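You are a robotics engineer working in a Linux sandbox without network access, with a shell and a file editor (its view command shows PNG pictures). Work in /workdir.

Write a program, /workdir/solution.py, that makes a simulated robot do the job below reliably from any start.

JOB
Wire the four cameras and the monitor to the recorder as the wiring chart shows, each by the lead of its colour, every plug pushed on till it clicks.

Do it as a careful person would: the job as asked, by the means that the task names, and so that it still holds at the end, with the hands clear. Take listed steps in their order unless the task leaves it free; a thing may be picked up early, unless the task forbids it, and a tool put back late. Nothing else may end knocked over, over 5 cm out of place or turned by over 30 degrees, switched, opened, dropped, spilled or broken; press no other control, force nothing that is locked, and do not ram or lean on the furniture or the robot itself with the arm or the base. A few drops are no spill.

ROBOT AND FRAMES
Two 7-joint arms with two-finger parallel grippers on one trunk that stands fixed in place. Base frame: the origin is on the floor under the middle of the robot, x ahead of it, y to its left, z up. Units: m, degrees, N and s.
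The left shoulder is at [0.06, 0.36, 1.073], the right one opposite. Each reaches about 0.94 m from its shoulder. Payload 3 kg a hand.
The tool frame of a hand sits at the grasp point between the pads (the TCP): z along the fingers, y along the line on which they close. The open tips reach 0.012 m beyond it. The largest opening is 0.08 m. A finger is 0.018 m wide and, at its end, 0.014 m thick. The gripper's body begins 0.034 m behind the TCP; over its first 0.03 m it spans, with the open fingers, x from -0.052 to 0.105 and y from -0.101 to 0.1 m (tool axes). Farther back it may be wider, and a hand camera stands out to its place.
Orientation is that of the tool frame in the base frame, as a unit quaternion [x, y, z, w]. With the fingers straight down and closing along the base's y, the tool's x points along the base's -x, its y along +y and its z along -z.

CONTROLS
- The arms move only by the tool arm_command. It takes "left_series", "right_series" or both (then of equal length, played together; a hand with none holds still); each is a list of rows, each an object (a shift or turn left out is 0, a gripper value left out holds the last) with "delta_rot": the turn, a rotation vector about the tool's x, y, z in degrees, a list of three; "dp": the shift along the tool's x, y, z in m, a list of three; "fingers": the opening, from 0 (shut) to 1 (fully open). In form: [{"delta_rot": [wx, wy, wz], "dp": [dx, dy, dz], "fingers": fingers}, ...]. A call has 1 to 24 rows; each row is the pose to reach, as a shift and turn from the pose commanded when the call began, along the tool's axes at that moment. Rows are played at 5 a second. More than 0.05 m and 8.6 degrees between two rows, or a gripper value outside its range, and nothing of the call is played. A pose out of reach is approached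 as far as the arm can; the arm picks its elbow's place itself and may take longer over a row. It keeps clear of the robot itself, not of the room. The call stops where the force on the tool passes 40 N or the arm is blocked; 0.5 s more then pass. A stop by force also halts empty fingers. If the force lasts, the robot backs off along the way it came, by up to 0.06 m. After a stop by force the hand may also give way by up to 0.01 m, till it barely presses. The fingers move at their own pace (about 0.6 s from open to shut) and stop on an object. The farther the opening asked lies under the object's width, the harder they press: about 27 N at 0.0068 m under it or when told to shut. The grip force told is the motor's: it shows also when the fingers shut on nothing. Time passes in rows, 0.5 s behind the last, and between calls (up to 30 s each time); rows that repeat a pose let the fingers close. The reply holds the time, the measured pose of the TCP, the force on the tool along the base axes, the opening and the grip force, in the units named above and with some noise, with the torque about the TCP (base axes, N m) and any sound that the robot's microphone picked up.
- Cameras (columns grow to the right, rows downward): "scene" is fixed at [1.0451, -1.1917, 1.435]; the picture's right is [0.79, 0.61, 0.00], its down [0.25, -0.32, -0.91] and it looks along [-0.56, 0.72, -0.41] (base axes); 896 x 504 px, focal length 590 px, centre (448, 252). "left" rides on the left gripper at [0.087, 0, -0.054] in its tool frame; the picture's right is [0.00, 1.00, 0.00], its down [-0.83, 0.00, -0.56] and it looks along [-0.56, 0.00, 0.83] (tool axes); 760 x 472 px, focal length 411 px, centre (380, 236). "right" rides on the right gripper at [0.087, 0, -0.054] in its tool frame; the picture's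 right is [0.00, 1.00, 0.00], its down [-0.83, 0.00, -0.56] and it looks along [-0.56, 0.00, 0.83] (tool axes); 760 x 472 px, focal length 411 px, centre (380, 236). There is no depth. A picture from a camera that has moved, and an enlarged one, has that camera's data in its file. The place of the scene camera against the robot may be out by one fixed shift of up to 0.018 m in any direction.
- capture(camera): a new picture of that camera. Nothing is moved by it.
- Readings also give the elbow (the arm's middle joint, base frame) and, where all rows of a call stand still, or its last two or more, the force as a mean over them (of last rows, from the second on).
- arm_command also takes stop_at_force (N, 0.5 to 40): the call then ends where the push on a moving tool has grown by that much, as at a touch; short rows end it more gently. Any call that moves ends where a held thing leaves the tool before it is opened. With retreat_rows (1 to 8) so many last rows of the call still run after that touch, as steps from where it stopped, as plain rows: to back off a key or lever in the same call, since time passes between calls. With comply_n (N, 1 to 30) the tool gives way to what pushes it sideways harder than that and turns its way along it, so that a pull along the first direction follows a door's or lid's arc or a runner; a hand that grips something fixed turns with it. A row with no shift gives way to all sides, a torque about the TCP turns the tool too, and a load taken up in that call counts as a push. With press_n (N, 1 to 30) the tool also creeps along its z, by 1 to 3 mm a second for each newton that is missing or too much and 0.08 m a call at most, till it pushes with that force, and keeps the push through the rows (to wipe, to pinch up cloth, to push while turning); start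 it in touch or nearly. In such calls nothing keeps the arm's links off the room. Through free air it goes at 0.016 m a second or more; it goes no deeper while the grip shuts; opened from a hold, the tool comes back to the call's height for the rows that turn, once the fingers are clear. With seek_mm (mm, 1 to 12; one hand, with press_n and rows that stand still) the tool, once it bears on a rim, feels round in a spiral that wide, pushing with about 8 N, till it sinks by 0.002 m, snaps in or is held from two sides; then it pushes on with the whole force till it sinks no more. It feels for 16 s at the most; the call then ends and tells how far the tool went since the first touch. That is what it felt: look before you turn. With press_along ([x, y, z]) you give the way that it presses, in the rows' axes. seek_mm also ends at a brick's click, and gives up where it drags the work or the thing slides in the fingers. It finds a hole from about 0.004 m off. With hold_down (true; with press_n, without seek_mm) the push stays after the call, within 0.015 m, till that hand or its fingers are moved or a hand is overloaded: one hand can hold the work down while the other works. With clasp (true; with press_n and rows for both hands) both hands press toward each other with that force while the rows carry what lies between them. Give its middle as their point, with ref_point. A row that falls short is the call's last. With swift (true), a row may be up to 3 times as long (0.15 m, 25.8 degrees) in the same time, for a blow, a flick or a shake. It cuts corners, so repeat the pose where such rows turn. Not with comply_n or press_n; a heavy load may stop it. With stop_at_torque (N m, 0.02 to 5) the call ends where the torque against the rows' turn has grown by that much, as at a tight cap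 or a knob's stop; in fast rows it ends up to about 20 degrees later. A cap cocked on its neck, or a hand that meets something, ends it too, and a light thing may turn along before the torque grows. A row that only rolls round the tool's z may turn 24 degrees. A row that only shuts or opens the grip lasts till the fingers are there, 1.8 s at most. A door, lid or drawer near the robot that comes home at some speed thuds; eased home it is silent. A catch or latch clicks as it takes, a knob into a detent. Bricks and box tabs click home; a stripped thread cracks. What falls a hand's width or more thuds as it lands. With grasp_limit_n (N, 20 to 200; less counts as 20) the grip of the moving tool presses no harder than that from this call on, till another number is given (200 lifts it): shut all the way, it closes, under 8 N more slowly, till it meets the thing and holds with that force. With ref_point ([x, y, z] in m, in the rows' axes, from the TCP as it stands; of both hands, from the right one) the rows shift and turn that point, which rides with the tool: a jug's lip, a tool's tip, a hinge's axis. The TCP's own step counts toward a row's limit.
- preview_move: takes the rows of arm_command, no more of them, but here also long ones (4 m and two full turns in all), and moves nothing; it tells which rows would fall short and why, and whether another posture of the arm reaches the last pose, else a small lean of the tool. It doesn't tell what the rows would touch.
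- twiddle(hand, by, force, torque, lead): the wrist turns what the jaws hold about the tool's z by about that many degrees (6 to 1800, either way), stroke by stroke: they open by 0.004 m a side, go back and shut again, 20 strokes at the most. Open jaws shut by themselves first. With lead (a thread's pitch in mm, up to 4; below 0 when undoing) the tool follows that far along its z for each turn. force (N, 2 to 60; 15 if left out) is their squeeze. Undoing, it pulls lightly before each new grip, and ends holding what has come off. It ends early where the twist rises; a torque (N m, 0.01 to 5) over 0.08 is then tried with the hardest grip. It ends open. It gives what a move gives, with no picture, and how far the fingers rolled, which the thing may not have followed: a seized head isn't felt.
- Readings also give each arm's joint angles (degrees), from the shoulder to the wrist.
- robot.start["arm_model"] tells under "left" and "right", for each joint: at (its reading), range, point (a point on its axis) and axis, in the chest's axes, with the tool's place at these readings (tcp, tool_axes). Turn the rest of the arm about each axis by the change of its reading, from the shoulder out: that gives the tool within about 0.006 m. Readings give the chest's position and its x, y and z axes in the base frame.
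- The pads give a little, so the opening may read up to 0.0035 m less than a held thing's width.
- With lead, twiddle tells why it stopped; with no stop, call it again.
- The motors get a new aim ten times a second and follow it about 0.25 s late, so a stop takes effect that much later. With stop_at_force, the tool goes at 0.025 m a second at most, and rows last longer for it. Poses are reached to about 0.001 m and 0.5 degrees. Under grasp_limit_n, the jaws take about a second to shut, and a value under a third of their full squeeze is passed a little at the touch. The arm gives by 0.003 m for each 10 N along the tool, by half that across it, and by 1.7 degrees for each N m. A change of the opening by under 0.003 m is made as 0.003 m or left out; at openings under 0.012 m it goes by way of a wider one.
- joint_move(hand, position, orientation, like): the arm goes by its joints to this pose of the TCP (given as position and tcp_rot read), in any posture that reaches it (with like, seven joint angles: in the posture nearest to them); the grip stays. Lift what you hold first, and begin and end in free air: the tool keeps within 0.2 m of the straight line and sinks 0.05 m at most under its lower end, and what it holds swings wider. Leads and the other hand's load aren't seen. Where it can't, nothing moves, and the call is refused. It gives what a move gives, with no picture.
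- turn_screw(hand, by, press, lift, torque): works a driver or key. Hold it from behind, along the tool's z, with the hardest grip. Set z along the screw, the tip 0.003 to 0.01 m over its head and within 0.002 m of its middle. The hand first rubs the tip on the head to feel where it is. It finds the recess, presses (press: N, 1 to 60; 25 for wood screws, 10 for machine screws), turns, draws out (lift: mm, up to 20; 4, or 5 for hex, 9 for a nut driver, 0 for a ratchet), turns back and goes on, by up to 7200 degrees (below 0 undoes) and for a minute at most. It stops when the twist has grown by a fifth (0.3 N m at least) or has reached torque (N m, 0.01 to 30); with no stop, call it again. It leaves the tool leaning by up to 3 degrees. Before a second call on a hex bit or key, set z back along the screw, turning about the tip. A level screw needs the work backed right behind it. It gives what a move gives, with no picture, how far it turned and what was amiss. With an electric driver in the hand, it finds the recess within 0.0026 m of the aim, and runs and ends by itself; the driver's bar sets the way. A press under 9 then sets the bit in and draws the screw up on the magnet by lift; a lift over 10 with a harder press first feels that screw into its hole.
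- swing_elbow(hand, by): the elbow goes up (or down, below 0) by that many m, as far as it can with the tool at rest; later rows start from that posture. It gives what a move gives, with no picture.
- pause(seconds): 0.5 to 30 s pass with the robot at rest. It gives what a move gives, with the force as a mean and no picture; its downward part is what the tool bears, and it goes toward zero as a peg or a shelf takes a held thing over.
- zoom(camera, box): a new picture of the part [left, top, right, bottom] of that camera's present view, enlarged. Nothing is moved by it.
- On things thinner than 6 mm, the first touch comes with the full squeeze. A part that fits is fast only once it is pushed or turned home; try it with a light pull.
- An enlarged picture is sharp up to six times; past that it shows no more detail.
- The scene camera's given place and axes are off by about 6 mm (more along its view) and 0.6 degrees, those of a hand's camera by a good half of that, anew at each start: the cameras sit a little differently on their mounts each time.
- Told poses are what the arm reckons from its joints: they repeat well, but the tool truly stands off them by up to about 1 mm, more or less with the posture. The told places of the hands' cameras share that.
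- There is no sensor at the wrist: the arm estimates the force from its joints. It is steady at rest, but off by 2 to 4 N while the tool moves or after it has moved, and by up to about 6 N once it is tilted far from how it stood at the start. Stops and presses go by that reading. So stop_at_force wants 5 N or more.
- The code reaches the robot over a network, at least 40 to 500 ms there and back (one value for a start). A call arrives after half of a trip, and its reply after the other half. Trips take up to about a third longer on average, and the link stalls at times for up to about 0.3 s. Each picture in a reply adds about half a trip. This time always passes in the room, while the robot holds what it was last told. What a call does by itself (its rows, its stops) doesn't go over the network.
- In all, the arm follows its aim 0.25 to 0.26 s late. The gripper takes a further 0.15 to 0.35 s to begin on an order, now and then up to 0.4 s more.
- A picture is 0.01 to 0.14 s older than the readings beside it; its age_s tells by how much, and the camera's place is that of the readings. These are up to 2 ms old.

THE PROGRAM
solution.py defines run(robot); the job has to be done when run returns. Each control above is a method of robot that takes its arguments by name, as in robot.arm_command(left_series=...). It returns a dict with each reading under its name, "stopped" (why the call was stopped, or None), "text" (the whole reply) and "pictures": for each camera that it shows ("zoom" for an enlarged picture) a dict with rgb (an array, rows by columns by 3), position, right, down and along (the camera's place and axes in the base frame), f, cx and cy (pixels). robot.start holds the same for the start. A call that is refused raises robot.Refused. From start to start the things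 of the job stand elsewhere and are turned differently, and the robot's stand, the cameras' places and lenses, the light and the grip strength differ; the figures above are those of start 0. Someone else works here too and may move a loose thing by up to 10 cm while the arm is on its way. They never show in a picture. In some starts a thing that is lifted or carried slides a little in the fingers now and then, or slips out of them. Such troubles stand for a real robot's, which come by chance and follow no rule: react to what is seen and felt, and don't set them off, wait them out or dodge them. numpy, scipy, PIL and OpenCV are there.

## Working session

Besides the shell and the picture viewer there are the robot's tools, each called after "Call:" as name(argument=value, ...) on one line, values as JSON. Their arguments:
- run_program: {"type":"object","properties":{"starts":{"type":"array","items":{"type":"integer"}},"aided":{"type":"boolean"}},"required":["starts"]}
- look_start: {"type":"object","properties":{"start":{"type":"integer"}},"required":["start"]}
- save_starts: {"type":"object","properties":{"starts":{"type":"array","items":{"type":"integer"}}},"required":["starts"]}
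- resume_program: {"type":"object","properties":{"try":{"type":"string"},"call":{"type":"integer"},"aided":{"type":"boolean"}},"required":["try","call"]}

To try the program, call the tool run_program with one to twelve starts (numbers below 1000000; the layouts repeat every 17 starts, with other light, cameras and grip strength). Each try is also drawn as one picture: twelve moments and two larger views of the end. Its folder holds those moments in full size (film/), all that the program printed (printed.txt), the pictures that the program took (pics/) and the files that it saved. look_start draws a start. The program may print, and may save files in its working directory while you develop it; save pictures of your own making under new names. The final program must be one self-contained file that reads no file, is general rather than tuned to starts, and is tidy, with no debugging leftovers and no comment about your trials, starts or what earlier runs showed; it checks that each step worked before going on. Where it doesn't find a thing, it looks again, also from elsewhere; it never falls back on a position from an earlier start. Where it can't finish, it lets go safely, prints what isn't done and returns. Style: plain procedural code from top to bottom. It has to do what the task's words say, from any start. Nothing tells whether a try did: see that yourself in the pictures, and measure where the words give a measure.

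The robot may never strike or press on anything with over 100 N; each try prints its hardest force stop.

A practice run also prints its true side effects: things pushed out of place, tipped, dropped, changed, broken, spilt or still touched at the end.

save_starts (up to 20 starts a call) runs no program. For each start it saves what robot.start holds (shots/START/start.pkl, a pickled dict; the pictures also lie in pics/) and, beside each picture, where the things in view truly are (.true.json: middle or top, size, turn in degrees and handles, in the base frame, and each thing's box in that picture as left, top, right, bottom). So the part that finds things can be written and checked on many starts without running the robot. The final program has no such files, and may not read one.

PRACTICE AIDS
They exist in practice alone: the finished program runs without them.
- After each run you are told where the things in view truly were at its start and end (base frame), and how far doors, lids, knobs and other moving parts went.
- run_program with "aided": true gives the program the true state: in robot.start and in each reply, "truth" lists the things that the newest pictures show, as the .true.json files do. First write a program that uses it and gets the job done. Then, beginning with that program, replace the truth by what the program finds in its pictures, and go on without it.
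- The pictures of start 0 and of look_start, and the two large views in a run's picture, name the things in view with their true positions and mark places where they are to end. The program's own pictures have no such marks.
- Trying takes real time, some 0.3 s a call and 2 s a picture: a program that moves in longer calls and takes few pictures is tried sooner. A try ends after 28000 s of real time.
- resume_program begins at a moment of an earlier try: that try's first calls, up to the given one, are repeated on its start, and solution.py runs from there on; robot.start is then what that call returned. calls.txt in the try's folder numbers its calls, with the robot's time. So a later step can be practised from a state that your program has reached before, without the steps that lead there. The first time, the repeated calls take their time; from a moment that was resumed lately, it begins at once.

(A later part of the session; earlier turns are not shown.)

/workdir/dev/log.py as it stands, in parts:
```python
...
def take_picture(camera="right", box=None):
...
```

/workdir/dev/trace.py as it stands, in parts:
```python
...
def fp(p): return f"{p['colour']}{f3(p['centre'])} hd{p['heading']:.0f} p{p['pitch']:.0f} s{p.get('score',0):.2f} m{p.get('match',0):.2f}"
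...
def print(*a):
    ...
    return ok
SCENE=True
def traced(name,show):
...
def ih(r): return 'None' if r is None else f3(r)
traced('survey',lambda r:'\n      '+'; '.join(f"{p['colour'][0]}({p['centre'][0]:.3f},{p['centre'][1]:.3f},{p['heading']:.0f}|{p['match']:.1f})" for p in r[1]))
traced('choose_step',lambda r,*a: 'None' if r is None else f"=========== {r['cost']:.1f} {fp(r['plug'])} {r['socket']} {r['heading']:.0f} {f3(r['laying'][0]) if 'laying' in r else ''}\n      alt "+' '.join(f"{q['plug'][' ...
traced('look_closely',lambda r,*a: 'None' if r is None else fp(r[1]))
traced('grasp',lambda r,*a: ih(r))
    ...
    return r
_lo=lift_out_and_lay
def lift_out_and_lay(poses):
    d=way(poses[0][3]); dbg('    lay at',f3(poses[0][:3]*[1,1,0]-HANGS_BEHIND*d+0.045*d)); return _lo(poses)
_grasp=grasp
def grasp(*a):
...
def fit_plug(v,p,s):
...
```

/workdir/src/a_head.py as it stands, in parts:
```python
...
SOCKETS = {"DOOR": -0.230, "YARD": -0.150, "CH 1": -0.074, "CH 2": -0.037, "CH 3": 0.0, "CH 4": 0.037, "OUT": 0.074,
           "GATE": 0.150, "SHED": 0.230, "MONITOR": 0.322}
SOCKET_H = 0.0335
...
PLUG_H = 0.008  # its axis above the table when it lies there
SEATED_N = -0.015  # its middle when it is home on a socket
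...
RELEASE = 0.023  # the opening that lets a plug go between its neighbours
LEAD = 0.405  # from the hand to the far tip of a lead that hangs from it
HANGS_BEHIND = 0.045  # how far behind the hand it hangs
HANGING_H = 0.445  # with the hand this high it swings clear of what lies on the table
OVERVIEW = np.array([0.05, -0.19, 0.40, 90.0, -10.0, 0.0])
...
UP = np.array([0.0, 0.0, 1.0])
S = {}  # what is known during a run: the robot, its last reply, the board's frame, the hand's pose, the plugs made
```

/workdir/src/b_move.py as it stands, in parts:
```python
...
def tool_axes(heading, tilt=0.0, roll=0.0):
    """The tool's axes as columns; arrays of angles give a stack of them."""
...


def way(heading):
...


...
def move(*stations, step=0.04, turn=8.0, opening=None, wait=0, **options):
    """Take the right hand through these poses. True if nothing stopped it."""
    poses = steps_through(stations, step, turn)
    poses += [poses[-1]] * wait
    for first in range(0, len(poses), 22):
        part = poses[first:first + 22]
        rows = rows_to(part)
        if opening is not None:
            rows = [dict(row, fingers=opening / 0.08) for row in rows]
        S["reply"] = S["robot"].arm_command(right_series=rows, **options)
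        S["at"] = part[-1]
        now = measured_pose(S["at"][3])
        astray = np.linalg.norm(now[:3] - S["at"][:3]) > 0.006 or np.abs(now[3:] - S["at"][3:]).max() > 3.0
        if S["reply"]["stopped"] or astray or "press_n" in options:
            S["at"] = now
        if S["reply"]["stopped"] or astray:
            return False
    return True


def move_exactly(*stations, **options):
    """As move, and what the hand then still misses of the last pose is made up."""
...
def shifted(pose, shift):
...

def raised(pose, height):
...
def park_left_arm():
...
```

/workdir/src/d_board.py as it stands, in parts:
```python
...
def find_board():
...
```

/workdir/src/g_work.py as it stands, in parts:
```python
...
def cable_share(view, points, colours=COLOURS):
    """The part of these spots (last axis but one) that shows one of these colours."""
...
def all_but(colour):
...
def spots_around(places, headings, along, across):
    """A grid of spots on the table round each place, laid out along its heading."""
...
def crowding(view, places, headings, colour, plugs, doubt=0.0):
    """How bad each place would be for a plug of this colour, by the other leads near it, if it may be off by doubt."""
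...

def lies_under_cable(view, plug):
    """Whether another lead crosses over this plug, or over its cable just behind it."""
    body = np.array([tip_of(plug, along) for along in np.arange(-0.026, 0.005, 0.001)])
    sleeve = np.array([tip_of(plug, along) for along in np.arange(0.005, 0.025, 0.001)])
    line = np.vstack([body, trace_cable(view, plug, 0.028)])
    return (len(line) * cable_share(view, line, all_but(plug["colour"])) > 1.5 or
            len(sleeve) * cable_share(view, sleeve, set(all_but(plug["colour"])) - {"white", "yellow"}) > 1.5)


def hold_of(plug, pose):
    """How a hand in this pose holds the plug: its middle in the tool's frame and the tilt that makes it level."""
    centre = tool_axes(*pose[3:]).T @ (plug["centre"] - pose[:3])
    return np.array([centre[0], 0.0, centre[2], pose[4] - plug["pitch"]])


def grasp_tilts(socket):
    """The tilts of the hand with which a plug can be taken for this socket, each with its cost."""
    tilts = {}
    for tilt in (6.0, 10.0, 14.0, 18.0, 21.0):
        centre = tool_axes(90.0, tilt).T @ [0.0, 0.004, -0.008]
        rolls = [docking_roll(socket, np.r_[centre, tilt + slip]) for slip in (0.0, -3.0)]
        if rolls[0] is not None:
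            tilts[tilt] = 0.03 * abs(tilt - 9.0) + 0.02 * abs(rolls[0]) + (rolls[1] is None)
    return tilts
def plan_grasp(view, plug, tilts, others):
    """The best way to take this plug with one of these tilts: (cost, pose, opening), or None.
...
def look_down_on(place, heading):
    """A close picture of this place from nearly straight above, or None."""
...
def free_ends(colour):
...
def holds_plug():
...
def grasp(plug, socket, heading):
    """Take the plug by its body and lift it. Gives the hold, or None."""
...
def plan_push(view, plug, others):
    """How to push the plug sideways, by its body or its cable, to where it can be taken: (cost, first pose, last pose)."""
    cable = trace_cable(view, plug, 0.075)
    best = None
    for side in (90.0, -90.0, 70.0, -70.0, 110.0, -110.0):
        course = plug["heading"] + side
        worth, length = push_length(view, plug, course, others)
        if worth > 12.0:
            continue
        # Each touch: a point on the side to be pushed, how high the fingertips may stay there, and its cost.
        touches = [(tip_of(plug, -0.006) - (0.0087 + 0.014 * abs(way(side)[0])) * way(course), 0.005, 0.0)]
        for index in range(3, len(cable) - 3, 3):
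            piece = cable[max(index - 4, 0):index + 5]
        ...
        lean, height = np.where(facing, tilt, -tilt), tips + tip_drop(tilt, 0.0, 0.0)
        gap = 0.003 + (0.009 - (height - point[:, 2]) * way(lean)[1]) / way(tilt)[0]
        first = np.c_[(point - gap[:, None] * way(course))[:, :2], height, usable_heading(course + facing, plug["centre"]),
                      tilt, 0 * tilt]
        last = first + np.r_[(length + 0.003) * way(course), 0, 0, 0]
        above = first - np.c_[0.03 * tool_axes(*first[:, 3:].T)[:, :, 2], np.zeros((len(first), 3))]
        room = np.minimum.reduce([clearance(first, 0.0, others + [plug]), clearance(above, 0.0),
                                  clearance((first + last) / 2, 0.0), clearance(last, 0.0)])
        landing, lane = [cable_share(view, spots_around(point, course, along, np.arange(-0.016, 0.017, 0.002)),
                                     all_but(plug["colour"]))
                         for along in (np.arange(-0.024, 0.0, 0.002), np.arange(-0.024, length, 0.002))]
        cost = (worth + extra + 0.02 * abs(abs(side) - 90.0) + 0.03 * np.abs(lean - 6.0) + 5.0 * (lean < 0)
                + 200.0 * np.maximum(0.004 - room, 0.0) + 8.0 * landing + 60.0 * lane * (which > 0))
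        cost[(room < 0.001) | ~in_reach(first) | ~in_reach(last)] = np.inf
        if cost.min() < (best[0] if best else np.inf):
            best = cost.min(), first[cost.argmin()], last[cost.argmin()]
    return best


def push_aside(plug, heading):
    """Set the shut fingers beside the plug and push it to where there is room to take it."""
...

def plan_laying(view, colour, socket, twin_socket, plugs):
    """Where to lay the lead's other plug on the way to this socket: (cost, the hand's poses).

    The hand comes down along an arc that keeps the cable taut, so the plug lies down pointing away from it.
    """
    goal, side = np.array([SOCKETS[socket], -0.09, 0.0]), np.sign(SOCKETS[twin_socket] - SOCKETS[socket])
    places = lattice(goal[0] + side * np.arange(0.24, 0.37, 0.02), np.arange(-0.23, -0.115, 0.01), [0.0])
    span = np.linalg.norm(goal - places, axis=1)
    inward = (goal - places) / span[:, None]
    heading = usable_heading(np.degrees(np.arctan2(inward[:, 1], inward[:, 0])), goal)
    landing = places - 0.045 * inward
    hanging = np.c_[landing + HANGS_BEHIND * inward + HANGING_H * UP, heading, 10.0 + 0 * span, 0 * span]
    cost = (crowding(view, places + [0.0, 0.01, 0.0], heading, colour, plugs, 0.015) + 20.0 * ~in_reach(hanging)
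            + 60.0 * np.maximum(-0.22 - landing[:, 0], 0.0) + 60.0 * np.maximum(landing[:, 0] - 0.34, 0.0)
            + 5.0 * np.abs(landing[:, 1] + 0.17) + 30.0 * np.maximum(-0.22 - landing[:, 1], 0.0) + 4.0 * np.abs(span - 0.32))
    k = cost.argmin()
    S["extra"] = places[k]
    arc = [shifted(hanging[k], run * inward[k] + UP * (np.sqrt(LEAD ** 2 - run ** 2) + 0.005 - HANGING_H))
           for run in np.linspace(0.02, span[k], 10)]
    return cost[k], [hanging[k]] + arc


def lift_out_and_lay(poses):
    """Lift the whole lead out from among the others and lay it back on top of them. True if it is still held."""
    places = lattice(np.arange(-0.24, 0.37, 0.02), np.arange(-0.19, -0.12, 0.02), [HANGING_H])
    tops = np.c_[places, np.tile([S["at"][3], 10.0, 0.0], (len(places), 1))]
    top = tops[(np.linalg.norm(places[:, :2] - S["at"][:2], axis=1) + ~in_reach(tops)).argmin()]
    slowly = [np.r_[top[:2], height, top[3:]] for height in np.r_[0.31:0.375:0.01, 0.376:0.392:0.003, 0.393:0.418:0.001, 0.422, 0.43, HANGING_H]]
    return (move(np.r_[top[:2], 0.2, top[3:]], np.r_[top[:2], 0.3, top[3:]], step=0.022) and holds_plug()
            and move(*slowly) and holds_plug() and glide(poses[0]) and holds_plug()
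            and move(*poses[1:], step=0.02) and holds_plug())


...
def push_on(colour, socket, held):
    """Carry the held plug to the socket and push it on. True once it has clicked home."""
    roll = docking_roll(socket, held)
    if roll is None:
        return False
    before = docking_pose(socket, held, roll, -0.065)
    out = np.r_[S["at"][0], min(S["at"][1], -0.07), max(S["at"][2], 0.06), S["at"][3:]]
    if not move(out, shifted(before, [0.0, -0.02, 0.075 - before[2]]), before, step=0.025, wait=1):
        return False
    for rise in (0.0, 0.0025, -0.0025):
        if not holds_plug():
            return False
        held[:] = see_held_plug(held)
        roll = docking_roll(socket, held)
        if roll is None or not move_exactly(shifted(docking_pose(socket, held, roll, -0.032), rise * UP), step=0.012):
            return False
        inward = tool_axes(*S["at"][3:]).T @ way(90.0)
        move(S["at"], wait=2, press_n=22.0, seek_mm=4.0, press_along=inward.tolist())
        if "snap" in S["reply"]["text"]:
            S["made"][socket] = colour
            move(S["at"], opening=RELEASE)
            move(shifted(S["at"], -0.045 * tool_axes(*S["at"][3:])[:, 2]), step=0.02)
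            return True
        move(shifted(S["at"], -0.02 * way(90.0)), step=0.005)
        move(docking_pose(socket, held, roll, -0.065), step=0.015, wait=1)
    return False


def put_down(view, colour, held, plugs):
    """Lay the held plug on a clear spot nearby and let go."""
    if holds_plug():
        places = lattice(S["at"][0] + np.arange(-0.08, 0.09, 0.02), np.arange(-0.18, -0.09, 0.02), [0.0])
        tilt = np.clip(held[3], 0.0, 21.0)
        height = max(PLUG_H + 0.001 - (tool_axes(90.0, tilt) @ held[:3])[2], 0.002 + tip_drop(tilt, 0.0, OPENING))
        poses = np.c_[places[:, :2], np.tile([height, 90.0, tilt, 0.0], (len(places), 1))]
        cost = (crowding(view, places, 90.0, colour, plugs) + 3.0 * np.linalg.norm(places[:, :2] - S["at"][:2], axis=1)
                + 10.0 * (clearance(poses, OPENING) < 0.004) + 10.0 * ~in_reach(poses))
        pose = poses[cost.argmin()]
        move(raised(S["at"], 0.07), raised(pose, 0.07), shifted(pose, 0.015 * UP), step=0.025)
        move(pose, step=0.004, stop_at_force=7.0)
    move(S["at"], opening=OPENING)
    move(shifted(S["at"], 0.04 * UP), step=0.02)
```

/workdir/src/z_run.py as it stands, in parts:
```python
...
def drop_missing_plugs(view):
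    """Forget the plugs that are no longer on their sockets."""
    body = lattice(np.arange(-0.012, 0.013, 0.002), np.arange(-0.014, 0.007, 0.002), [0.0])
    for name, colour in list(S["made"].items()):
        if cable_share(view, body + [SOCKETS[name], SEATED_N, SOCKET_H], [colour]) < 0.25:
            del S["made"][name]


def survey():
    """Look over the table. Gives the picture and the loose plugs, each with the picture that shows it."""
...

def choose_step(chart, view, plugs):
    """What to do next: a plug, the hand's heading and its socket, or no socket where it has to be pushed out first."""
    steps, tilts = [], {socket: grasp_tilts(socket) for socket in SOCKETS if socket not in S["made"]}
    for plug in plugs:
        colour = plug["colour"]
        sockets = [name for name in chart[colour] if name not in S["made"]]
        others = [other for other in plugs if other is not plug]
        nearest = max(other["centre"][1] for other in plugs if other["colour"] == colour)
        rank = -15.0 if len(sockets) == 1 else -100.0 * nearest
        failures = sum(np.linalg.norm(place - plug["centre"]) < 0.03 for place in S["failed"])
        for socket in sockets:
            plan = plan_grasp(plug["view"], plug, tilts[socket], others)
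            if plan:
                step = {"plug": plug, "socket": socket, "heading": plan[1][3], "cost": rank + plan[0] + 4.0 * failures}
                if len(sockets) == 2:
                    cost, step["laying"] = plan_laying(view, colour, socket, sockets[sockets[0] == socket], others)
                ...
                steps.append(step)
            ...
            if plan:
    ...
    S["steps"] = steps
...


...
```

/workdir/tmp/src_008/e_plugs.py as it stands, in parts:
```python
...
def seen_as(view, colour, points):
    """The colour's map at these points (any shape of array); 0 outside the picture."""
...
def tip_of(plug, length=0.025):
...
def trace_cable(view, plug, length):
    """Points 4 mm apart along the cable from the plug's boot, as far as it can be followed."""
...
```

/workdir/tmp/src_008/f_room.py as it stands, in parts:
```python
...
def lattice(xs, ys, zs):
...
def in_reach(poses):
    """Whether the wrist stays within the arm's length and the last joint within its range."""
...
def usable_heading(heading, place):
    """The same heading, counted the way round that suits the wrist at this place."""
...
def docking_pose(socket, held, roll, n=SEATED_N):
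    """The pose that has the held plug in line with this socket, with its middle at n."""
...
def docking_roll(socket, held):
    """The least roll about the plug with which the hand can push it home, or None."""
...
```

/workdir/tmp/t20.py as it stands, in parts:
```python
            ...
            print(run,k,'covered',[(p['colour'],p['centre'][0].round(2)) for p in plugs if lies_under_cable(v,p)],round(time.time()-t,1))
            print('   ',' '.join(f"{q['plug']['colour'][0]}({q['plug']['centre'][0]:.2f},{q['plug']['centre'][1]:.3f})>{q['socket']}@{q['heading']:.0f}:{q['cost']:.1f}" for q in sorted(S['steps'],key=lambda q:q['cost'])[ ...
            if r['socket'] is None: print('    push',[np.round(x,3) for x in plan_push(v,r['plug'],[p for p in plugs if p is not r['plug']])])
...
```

```bash
cd /workdir && python - <<'E'
p='src/a_head.py'; s=open(p).read()
s=s.replace("HANGS_BEHIND = 0.045","HANGS_BEHIND = 0.055")
s=s.replace('''HANGING_H = 0.445''','''LEASH = 0.37  # how far behind the hand a lead's other plug is drawn over the table
HANGING_H = 0.445''')
open(p,'w').write(s)

p='src/g_work.py'; s=open(p).read()
a=s.index('def lies_under_cable'); b=s.index('def hold_of')
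s=s[:a]+'''def lies_under_cable(view, plug):
    """Whether another lead crosses over this plug, or over its cable just behind it."""
    line = np.vstack([[tip_of(plug, along) for along in np.arange(-0.026, 0.005, 0.001)], trace_cable(view, plug, 0.028)])
    sleeve = np.array([tip_of(plug, along) + 0.006 * UP for along in np.arange(0.005, 0.028, 0.001)])
    aside = 0.0115 * way(plug["heading"] + 90.0)
    return len(line) * cable_share(view, line, all_but(plug["colour"])) > 1.5 or any(
        min(seen_as(view, colour, sleeve + side * aside).sum() for side in (-1, 0, 1)) > 1.0
        for colour in all_but(plug["colour"]))


def lies_free(view, plug, twin):
    """Whether the cable can be followed from one plug to the other without touching another lead."""
    cable = trace_cable(view, plug, 0.42)
    arrived = np.linalg.norm(cable - twin["centre"], axis=1) < 0.025
    if arrived.argmax() < 10 or lies_under_cable(view, twin):
        return False
    cable = cable[:arrived.argmax()]
    run = np.gradient(cable, axis=0)
    beside = spots_around(cable, np.degrees(np.arctan2(run[:, 1], run[:, 0])), [0.0], [-0.009, -0.006, 0.006, 0.009])
    return cable_share(view, beside, all_but(plug["colour"])).sum() < 0.5


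'''+s[b:]
s=s.replace('''        landing, lane = [cable_share(view, spots_around(point, course, along, np.arange(-0.016, 0.017, 0.002)),
                                     all_but(plug["colour"]))
                         for along in (np.arange(-0.024, 0.0, 0.002), np.arange(-0.024, length, 0.002))]
''','''        lane = spots_around(point, course, np.arange(-0.024, length, 0.002), np.arange(-0.018, 0.019, 0.002))
        foreign = cable_share(view, lane, all_but(plug["colour"])) * (length + 0.024)
        fixed = cable_share(view, lane, plugged) * (length + 0.024) if plugged else 0.0
''')
s=s.replace("+ 8.0 * landing + 60.0 * lane * (which > 0))","+ np.where(which, 900.0, 150.0) * foreign + 700.0 * fixed)")
s=s.replace('''    cable = trace_cable(view, plug, 0.075)
    best = None''','''    cable = trace_cable(view, plug, 0.075)
    plugged = [colour for colour in all_but(plug["colour"]) if free_ends(colour) < 2]
    best = None''')

a=s.index('def plan_laying'); b=s.index('def lift_out_and_lay')
s=s[:a]+'''def laying_cost(view, places, headings, colour, plugs):
    """How bad each place would be for the lead's second plug."""
    return (crowding(view, places, headings, colour, plugs, 0.012) + 60.0 * np.maximum(places[:, 1] + 0.1, 0.0)
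            + 60.0 * np.maximum(-0.18 - places[:, 0], 0.0) + 60.0 * np.maximum(places[:, 0] - 0.3, 0.0))


def plan_drawing(view, plug, twin, socket, twin_socket, plugs):
    """The cost of taking a free lead straight to this socket, its other plug trailing over the table."""
    goal, place = np.array([SOCKETS[socket], -0.06, PLUG_H]), twin["centre"]
    for hand in np.linspace(plug["centre"], goal, 10):
        place = hand + (place - hand) * min(1.0, LEASH / np.linalg.norm(place - hand))
    reach = (place - goal)[0] * np.sign(SOCKETS[twin_socket] - SOCKETS[socket])
    if reach < 0.26 or place[1] < -0.262:
        return np.inf
    return laying_cost(view, place[None], twin["heading"], plug["colour"], plugs)[0]


def plan_laying(view, colour, socket, twin_socket, plugs):
    """Where to lay the lead's other plug on the way to this socket: (cost, the hand's poses).

    The hand comes down along an arc that keeps the cable taut, so the plug lies down pointing away from it.
    """
    goal, side = np.array([SOCKETS[socket], -0.075, 0.0]), np.sign(SOCKETS[twin_socket] - SOCKETS[socket])
    places = lattice(goal[0] + side * np.arange(0.26, 0.37, 0.02), np.arange(-0.17, -0.105, 0.01), [0.0])
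    span = np.linalg.norm(goal - places, axis=1)
    inward = (goal - places) / span[:, None]
    heading = usable_heading(np.degrees(np.arctan2(inward[:, 1], inward[:, 0])), goal)
    hanging = np.c_[places + HANGING_H * UP, heading, 10.0 + 0 * span, 0 * span]
    cost = (laying_cost(view, places + [0.0, 0.01, 0.0], heading, colour, plugs) + 20.0 * ~in_reach(hanging)
            + 20.0 * np.abs(span - 0.34) + 4.0 * failures_near(places))
    k = cost.argmin()
    arc = [shifted(hanging[k], run * inward[k] + UP * (np.sqrt(LEAD ** 2 - run ** 2) + 0.005 - HANGING_H))
           for run in np.linspace(0.02, min(span[k], 0.355), 10)]
    return cost[k], [hanging[k]] + arc


def failures_near(places):
    return sum(np.linalg.norm(places - place, axis=-1) < 0.03 for place in S["failed"])


'''+s[b:]
s=s.replace('''np.arange(-0.19, -0.12, 0.02), [HANGING_H])''','''np.arange(-0.17, -0.12, 0.02), [HANGING_H])''')
a=s.index('    before = docking_pose(socket, held, roll, -0.065)'); b=s.index('    for rise in')
s=s[:a]+'''    before = docking_pose(socket, held, roll, -0.05)
    over = shifted(before, [0.0, -0.012, 0.11 - before[2]])
    first = S["at"] + 0.25 * (over - S["at"]) * [1, 0, 0, 0, 0, 0]
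    first[1:3] = min(first[1], -0.07), max(first[2], 0.135)
    if not move(first, over, before, step=0.025, wait=1):
        return False
'''+s[b:]
s=s.replace("move(docking_pose(socket, held, roll, -0.065), step=0.015, wait=1)","move(docking_pose(socket, held, roll, -0.05), step=0.015, wait=1)")
a=s.index('def put_down')
s=s[:a]+'''def seated_plug(view, socket):
    """Where the plug on this socket is in a close picture."""
    plug = {"colour": S["made"][socket], "centre": np.array([SOCKETS[socket], SEATED_N, SOCKET_H]), "heading": 90.0,
            "pitch": 0.0}
    return fit_plug([view], plug, (0.003, 0.003, 1e-6, 10.0, 1e-3))


def take_off(socket):
    """Take the plug on this socket by its body and draw it off. Gives the hold, or None."""
    view, tilts = look_down_on(np.array([SOCKETS[socket], SEATED_N, SOCKET_H]), 90.0), grasp_tilts(socket)
    if view is None or not tilts:
        return None
    plug, tilt = seated_plug(view, socket), min(tilts, key=tilts.get)
    held = np.r_[tool_axes(90.0, tilt).T @ [0.0, 0.003, -0.007], tilt]
    pose = shifted(docking_pose(socket, held, docking_roll(socket, held) or 0.0, plug["centre"][1]),
                   [plug["centre"][0] - SOCKETS[socket], 0.0, 0.0])
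    above = shifted(pose, -0.035 * tool_axes(*pose[3:])[:, 2])
    if not (move(raised(above, 0.12), opening=RELEASE + 0.002) and move_exactly(above, step=0.02)
            and move(pose, step=0.004, stop_at_force=7.0) and move(S["at"], opening=0.0) and holds_plug()):
        move(S["at"], opening=RELEASE + 0.002)
        move(above, step=0.02)
        return None
    del S["made"][socket]
    S["pops"] -= 1
    move(shifted(S["at"], -0.02 * way(90.0)), step=0.003)
    move(shifted(S["at"], [0.0, -0.025, 0.04]), step=0.015)
    return held


'''+s[a:]
open(p,'w').write(s)

p='src/b_move.py'; s=open(p).read()
s=s.replace('''        S["at"] = part[-1]
''','''        S["pops"] += S["reply"]["text"].count("pop")
        S["at"] = part[-1]
''')
open(p,'w').write(s)

p='src/z_run.py'; s=open(p).read()
s=s.replace('''            del S["made"][name]
''','''            del S["made"][name]
            S["pops"] -= 1
''')
a=s.index('def choose_step')
s=s[:a]+'''def steps_for_plug(chart, view, plug, others, tilts):
    """The ways to go on with this loose plug, each with its cost."""
    colour, steps = plug["colour"], []
    sockets = [name for name in chart[colour] if name not in S["made"]]
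    twin = next((other for other in others if other["colour"] == colour), None)
    free = twin is not None and lies_free(view, plug, twin)
    for socket, twin_socket in zip(sockets, sockets[::-1]):
        plan = plan_grasp(plug["view"], plug, tilts[socket], others)
        if plan:
            step = {"do": "take", "socket": socket, "heading": plan[1][3], "cost": plan[0], "laying": None}
            steps.append(step)
            if socket != twin_socket:
                cost, poses = plan_laying(view, colour, socket, twin_socket, others)
                drawing = plan_drawing(view, plug, twin, socket, twin_socket, others) if free else np.inf
                step["laying"] = poses if cost + 4.0 < drawing else None
                step["cost"] += 0.3 * min(cost + 4.0, drawing) + 0.002 * abs(poses[0][3] - step["heading"])
    if all(step["cost"] > 4.0 for step in steps):
        plan = plan_push(plug["view"], plug, others)
        if plan:
            steps.append({"do": "push", "socket": None, "heading": plan[1][3], "cost": 3.0 + len(sockets) - 1 + plan[0]})
    return steps


def choose_step(chart, view, plugs):
    """What to do next. A lead that is begun is finished first; of the others, those nearest the board come first,
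    since a wired lead loops over what lies there."""
    steps, tilts = [], {socket: grasp_tilts(socket) for socket in SOCKETS if socket not in S["made"]}
    for plug in plugs:
        nearest = max(other["centre"][1] for other in plugs if other["colour"] == plug["colour"])
        rank = (-15.0 if free_ends(plug["colour"]) == 1 else -100.0 * nearest) + 3.0 * failures_near(plug["centre"])
        for step in steps_for_plug(chart, view, plug, [other for other in plugs if other is not plug], tilts):
            steps.append(dict(step, plug=plug, colour=plug["colour"], place=plug["centre"], cost=rank + step["cost"]))
    for socket, colour in S["made"].items():
        if free_ends(colour) == 1:
            place, twin_socket = np.array([SOCKETS[socket], SEATED_N, SOCKET_H]), chart[colour][chart[colour][0] == socket]
            steps.append({"do": "unplug", "socket": socket, "colour": colour, "place": place,
                          "laying": plan_laying(view, colour, socket, twin_socket, plugs)[1],
                          "cost": -6.0 + 4.0 * failures_near(place)})
    S["steps"] = steps
    return min(steps, key=lambda step: step["cost"], default=None)


def do_step(step, view, plugs):
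    if step["do"] == "push":
        push_aside(step["plug"], step["heading"])
    else:
        held = grasp(step["plug"], step["socket"], step["heading"]) if step["do"] == "take" else take_off(step["socket"])
        if held is not None and not ((step["laying"] is None or lift_out_and_lay(step["laying"]))
                                     and push_on(step["colour"], step["socket"], held)):
            put_down(view, step["colour"], held, plugs)
    if step["do"] != "take" or step["socket"] not in S["made"]:
        S["failed"].append(step["place"])


def run(robot):
    S.update(robot=robot, reply=robot.start, made={}, failed=[], pops=0)
    park_left_arm()
    if not find_board():
        print("Not done: the recorder and its sockets were not found; nothing is wired.")
        return
    for pose in ([0.05, -0.10, 0.36, 90, 25, 0], [0.05, -0.05, 0.26, 90, 35, 0]):
        move(np.array(pose), wait=1)
        take_picture()
    chart = {"yellow": ("DOOR", "CH 2"), "blue": ("YARD", "CH 4"), "red": ("GATE", "CH 1"), "green": ("SHED", "CH 3"),
             "white": ("MONITOR", "OUT")}
    for _ in range(24):
        view, plugs = survey()
        step = choose_step(chart, view, plugs)
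        if step is None:
            break
        do_step(step, view, plugs)
    for u in (-0.17, 0.03, 0.24):
        view = look_down_on(np.array([u, SEATED_N, SOCKET_H]), 90.0)
        for name in S["made"]:
            if abs(SOCKETS[name] - u) < 0.11:
                print("seated", name, fp(seated_plug(view, name)))
    print("made", S["made"], S["pops"])
'''
open(p,'w').write(s)

p='dev/trace.py'; s=open(p).read()
import re
a=s.index("traced('choose_step'"); b=s.index("traced('look_closely'")
s=s[:a]+'''def fs(q): return f"{q['do']} {q['colour']}({q['place'][0]:.3f},{q['place'][1]:.3f})>{q['socket']}{' LAY' if q.get('laying') else ''}:{q['cost']:.1f}"
traced('choose_step',lambda r,*a: 'None' if r is None else f"=========== {fs(r)} hd{r['plug']['heading'] if 'plug' in r else 0:.0f} {np.round(r['laying'][0][:2],2) if r.get('laying') else ''}\\n      alt "+' '.join(fs(q) for q in sorted(S['steps'],key=lambda q:q['cost'])[1:5]))
traced('take_off',lambda r,*a: ih(r))
'''+s[b:]
a=s.index("_lo=lift_out"); b=s.index("_grasp=grasp")
s=s[:a]+s[b:]
s=s.replace("SCENE=True","SCENE=False")
open(p,'w').write(s)

p='tmp/t20.py'; s=open(p).read()
a=s.index("            print('   ',"); 
s=s[:a]+'''            print('   ',' | '.join(f"{q['do']} {q['colour'][0]}({q['place'][0]:.2f},{q['place'][1]:.3f})>{q['socket']}{np.round(q['laying'][0][:2],2) if q.get('laying') else ''}:{q['cost']:.1f}" for q in sorted(S['steps'],key=lambda q:q['cost'])[:5]))
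'''
open(p,'w').write(s)
E
./mk.sh dev/log.py dev/trace.py; python tmp/t20.py 010_start23:9:11:24:39:47:52:65:73 010_start28:9:17:22:37:43:56:77:85
```

```text
010_start23 9 covered [] 2.3
    push b(-0.24,-0.062)>None:9.8 | take b(-0.24,-0.062)>YARD:10.6 | push b(0.18,-0.050)>None:10.7 | take b(0.18,-0.050)>YARD[ 0.11 -0.11]:12.2 | take b(-0.24,-0.062)>CH 4[-0.22 -0.11]:12.8
010_start23 11 covered [] 2.6
    take b(-0.24,-0.108)>YARD:5.9 | take b(-0.24,-0.108)>CH 4[-0.22 -0.11]:8.4 | push b(0.17,-0.050)>None:10.7 | take b(0.17,-0.050)>YARD[ 0.11 -0.11]:12.2 | take b(0.17,-0.050)>CH 4[-0.22 -0.11]:13.3
010_start23 24 covered [] 1.4
    take g(-0.26,-0.141)>SHED[-0.11 -0.11]:15.8 | take g(-0.26,-0.141)>CH 3[ 0.26 -0.15]:18.1 | take y(0.29,-0.165)>DOOR[ 0.11 -0.11]:18.1 | take g(0.16,-0.148)>SHED[-0.11 -0.11]:19.4 | push g(0.16,-0.148)>None:20.0
010_start23 39 covered [] 1.1
    take y(0.29,-0.165)>DOOR[ 0.11 -0.11]:17.2 | take y(0.29,-0.165)>CH 2[-0.3  -0.17]:19.3 | take w(0.24,-0.197)>MONITOR[-0.04 -0.11]:21.6 | take w(-0.18,-0.247)>MONITOR[-0.04 -0.11]:21.9 | take y(-0.13,-0.156)>DOOR[ 0.11 -0.11]:23.3
010_start23 47 covered [] 1.0
    take y(0.11,-0.137)>CH 2:-10.3 | push y(0.11,-0.137)>None:-8.0 | unplug y(-0.23,-0.015)>DOOR[ 0.09 -0.11]:-6.0 | take w(0.24,-0.197)>MONITOR[-0.04 -0.11]:21.7 | take w(-0.18,-0.247)>MONITOR[-0.04 -0.11]:22.0
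010_start23 52 covered [] 0.5
    take w(0.24,-0.197)>MONITOR[-0.02 -0.13]:22.1 | take w(-0.18,-0.247)>MONITOR[-0.02 -0.13]:22.5 | take r(0.36,-0.234)>CH 1[ 0.27 -0.15]:23.5 | take r(0.36,-0.234)>GATE[-0.11 -0.11]:23.9 | take r(-0.05,-0.219)>CH 1[ 0.27 -0.15]:25.0
010_start23 65 covered [] 0.2
    take r(-0.05,-0.219)>CH 1:22.0 | take r(0.36,-0.234)>GATE[-0.11 -0.11]:23.9 | take r(0.36,-0.234)>CH 1[ 0.29 -0.17]:24.1 | take r(-0.05,-0.219)>GATE[-0.11 -0.11]:24.2
010_start23 73 covered [] 0.4
    take r(0.28,-0.135)>GATE:-7.3 | unplug r(-0.07,-0.015)>CH 1[ 0.27 -0.17]:-6.0 | push r(0.28,-0.135)>None:-5.9
010_start28 9 covered [] 2.8
    take y(0.31,-0.155)>DOOR[ 0.11 -0.14]:5.6 | take y(0.31,-0.155)>CH 2[-0.3  -0.17]:7.7 | take g(0.26,-0.078)>SHED[-0.11 -0.11]:11.5 | take g(-0.16,-0.078)>SHED[-0.11 -0.11]:11.8 | push y(-0.08,-0.039)>None:12.6
010_start28 17 covered [] 2.4
    take y(0.08,-0.105)>CH 2:-13.0 | unplug y(-0.23,-0.015)>DOOR[ 0.09 -0.15]:-6.0 | take g(0.26,-0.082)>SHED[-0.11 -0.11]:10.4 | take g(-0.16,-0.078)>SHED[-0.11 -0.11]:11.7 | take g(0.26,-0.082)>CH 3[ 0.28 -0.17]:12.2
010_start28 22 covered [] 2.3
    take g(0.26,-0.082)>SHED[-0.11 -0.11]:10.4 | take g(-0.16,-0.078)>SHED[-0.11 -0.11]:11.6 | take g(0.26,-0.082)>CH 3[ 0.28 -0.17]:12.1 | take g(-0.16,-0.078)>CH 3[ 0.28 -0.17]:12.8 | push b(0.22,-0.017)>None:13.7
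010_start28 37 covered [('blue', np.float64(-0.2))] 1.8
    push b(-0.20,-0.097)>None:13.7 | take w(0.24,-0.179)>MONITOR[ 0.   -0.17]:15.1 | take b(-0.20,-0.097)>YARD[ 0.15 -0.11]:16.2 | take b(-0.20,-0.097)>CH 4[-0.24 -0.17]:17.6 | take w(-0.17,-0.132)>MONITOR[ 0.   -0.17]:17.9
010_start28 43 covered [('blue', np.float64(-0.2))] 2.0
    push b(-0.20,-0.097)>None:13.5 | take w(0.24,-0.179)>MONITOR[ 0.   -0.17]:15.1 | take w(-0.17,-0.133)>MONITOR[ 0.   -0.17]:17.9 | take b(-0.20,-0.097)>YARD[ 0.15 -0.11]:18.4 | take b(-0.20,-0.097)>CH 4[-0.24 -0.17]:19.7
010_start28 56 covered [('blue', np.float64(-0.2))] 1.4
    push b(-0.20,-0.097)>None:11.2 | take b(-0.20,-0.097)>YARD[ 0.17 -0.11]:14.5 | take b(-0.20,-0.097)>CH 4[-0.24 -0.17]:15.5 | take r(-0.17,-0.252)>CH 1:25.2 | take r(0.25,-0.257)>GATE:25.2
010_start28 77 covered [] 0.3
    take r(0.25,-0.257)>GATE:25.2 | take r(-0.17,-0.252)>CH 1:25.2 | take r(-0.17,-0.252)>GATE[-0.19 -0.11]:27.2 | take r(0.25,-0.257)>CH 1[ 0.27 -0.17]:27.5
010_start28 85 covered [] 0.3
    unplug r(-0.07,-0.015)>CH 1[ 0.27 -0.17]:-6.0
```

```bash
cd /workdir && ls && cat mk.sh && wc -l src/*.py dev/*.py && cat src/a_head.py src/b_move.py
```

```text
__pycache__
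dev
mk.sh
pics
runs
shots
solution.py
src
start0
tmp
#!/bin/bash
# mk.sh [extra files...] : solution.py = src/*.py + extras
cd /workdir; cat src/[a-z]_*.py "$@" > solution.py; python -m py_compile solution.py
   44 src/a_head.py
  112 src/b_move.py
   51 src/c_see.py
  125 src/d_board.py
  217 src/e_plugs.py
  106 src/f_room.py
  400 src/g_work.py
  110 src/z_run.py
   44 dev/base.py
   32 dev/e1.py
   35 dev/e2.py
   23 dev/e3.py
   31 dev/e4.py
   35 dev/log.py
   72 dev/trace.py
 1437 total
"""Wire four cameras and a monitor to a recorder as the wiring chart shows.

The right arm does the work. Places are given in the frame of the board that carries the devices: u along the row of
sockets, n the way a plug is pushed on, h up from the table, with the origin under the tip of the middle socket.
A pose of the hand is (u, n, h, heading, tilt, roll): heading is the way its camera faces, counted from u toward n,
tilt swings the fingers that way and roll swings them to the left of it.
"""
import cv2
import numpy as np
from scipy import ndimage
from scipy.optimize import least_squares, linear_sum_assignment, minimize
from scipy.spatial.transform import Rotation

# The board and its devices (m).
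SOCKETS = {"DOOR": -0.230, "YARD": -0.150, "CH 1": -0.074, "CH 2": -0.037, "CH 3": 0.0, "CH 4": 0.037, "OUT": 0.074,
           "GATE": 0.150, "SHED": 0.230, "MONITOR": 0.322}
SOCKET_H = 0.0335
BOX_TOP = 0.067
TABLE_Z = 0.74

# A plug: the radius of its coloured part along its axis from its middle; the metal sleeve ends 0.025 ahead.
PROFILE = [(-0.034, 0.0021), (-0.026, 0.0021), (-0.026, 0.003), (-0.017, 0.0045), (-0.012, 0.0072), (-0.0105, 0.008),
           (0.007, 0.008)]
PLUG_H = 0.008  # its axis above the table when it lies there
SEATED_N = -0.015  # its middle when it is home on a socket
COLOURS = ("red", "yellow", "green", "blue", "white")

AREA = ((-0.42, 0.56), (-0.38, 0.06))  # where loose things are looked for, in u and n
SHOULDER = np.array([0.06, -0.36, 1.073])
CAMERA = np.array([0.087, 0.0, -0.054])  # in the tool's frame
OPENING = 0.027  # the opening that takes a plug from the table
RELEASE = 0.023  # the opening that lets a plug go between its neighbours
LEAD = 0.405  # from the hand to the far tip of a lead that hangs from it
HANGS_BEHIND = 0.055  # how far behind the hand it hangs
LEASH = 0.37  # how far behind the hand a lead's other plug is drawn over the table
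HANGING_H = 0.445  # with the hand this high it swings clear of what lies on the table
OVERVIEW = np.array([0.05, -0.19, 0.40, 90.0, -10.0, 0.0])

FINGERS_DOWN = np.diag([-1.0, 1.0, -1.0])
UP = np.array([0.0, 0.0, 1.0])

S = {}  # what is known during a run: the robot, its last reply, the board's frame, the hand's pose, the plugs made


# ---------------------------------------------------------------------------------------------------------- moving

def tool_axes(heading, tilt=0.0, roll=0.0):
    """The tool's axes as columns; arrays of angles give a stack of them."""
    angles = np.stack(np.broadcast_arrays(heading, roll, np.negative(tilt)), -1)
    return Rotation.from_euler("ZXY", angles, degrees=True).as_matrix() @ FINGERS_DOWN


def way(heading):
    return np.array([np.cos(np.radians(heading)), np.sin(np.radians(heading)), 0.0 * heading])


def wrap(angle):
    return (angle + 180.0) % 360.0 - 180.0


def set_frame(origin, yaw):
    """Take this as the board's frame and restate the hand's pose in it."""
    near = S["at"][3] + S["yaw"] - yaw if "at" in S else -yaw
    S["origin"], S["yaw"] = np.array(origin, float), yaw
    S["axes"] = Rotation.from_euler("z", yaw, degrees=True).as_matrix()
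    S["at"] = measured_pose(near)


def measured_pose(near_heading):
    position = S["axes"].T @ (np.array(S["reply"]["right_position"]) - S["origin"])
    axes = S["axes"].T @ Rotation.from_quat(S["reply"]["right_tcp_rot"]).as_matrix()
    heading, roll, pitch = Rotation.from_matrix(axes @ FINGERS_DOWN).as_euler("ZXY", degrees=True)
    return np.r_[position, near_heading + wrap(heading - near_heading), -pitch, roll]


def rows_to(poses):
    axes = tool_axes(*S["at"][3:])
    return [{"dp": (axes.T @ (pose[:3] - S["at"][:3])).tolist(),
             "delta_rot": Rotation.from_matrix(axes.T @ tool_axes(*pose[3:])).as_rotvec(degrees=True).tolist()}
            for pose in poses]


def steps_through(stations, step, turn):
    poses, last = [], S["at"]
    for station in stations:
        change = np.asarray(station, float) - last
        angle = np.hypot(abs(change[3]) + 0.5 * abs(change[4]), np.hypot(change[4], change[5]))
        count = int(max(1, np.ceil(np.linalg.norm(change[:3]) / step), np.ceil(angle / turn)))
        poses += [last + change * k / count for k in range(1, count + 1)]
        last = last + change
    return poses


def move(*stations, step=0.04, turn=8.0, opening=None, wait=0, **options):
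    """Take the right hand through these poses. True if nothing stopped it."""
    poses = steps_through(stations, step, turn)
    poses += [poses[-1]] * wait
    for first in range(0, len(poses), 22):
        part = poses[first:first + 22]
        rows = rows_to(part)
        if opening is not None:
            rows = [dict(row, fingers=opening / 0.08) for row in rows]
        S["reply"] = S["robot"].arm_command(right_series=rows, **options)
        S["pops"] += S["reply"]["text"].count("pop")
        S["at"] = part[-1]
        now = measured_pose(S["at"][3])
        astray = np.linalg.norm(now[:3] - S["at"][:3]) > 0.006 or np.abs(now[3:] - S["at"][3:]).max() > 3.0
        if S["reply"]["stopped"] or astray or "press_n" in options:
            S["at"] = now
        if S["reply"]["stopped"] or astray:
            return False
    return True


def move_exactly(*stations, **options):
    """As move, and what the hand then still misses of the last pose is made up."""
    if not move(*stations, wait=1, **options):
        return False
    now = measured_pose(S["at"][3])
    goal, S["at"] = S["at"], now
    if np.linalg.norm(now[:3] - goal[:3]) > 0.0005 or np.abs(now[3:] - goal[3:]).max() > 0.5:
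        return move(goal, wait=1)
    return True


def glide(goal):
    """Carry a hanging lead to this pose. The speed changes over one period of its swing, so it comes to rest."""
    ends = np.array([shifted(pose, -HANGS_BEHIND * way(pose[3])) for pose in (S["at"], goal)])
    rows = max(np.linalg.norm(ends[1, :3] - ends[0, :3]) / 0.025, abs(goal[3] - S["at"][3]) / 7.0, 1.0)
    parts = int(np.ceil(rows / 17))
    shares = np.cumsum(np.convolve(np.ones(int(np.ceil(rows / parts))), np.ones(6)))
    for part in range(parts):
        poses = ends[0] + (part + shares[:, None] / shares[-1]) / parts * (ends[1] - ends[0])
        if not move(*[shifted(pose, HANGS_BEHIND * way(pose[3])) for pose in poses]):
            return False
    return True


def shifted(pose, shift):
    return np.r_[pose[:3] + np.asarray(shift), pose[3:]]


def raised(pose, height):
    return shifted(pose, UP * max(0.0, height - pose[2]))


def park_left_arm():
    start = S["reply"]
    axes = Rotation.from_quat(start["left_tcp_rot"]).as_matrix()
    shift = axes.T @ (np.array([0.25, 0.62, 1.15]) - start["left_position"])
    turn = Rotation.from_matrix(axes.T @ tool_axes(60.0)).as_rotvec(degrees=True)
    count = int(min(24, max(np.linalg.norm(shift) / 0.045, np.linalg.norm(turn) / 8.0) + 1))
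    S["reply"] = S["robot"].arm_command(left_series=[
        {"dp": (shift * k / count).tolist(), "delta_rot": (turn * k / count).tolist()} for k in range(1, count + 1)])
```

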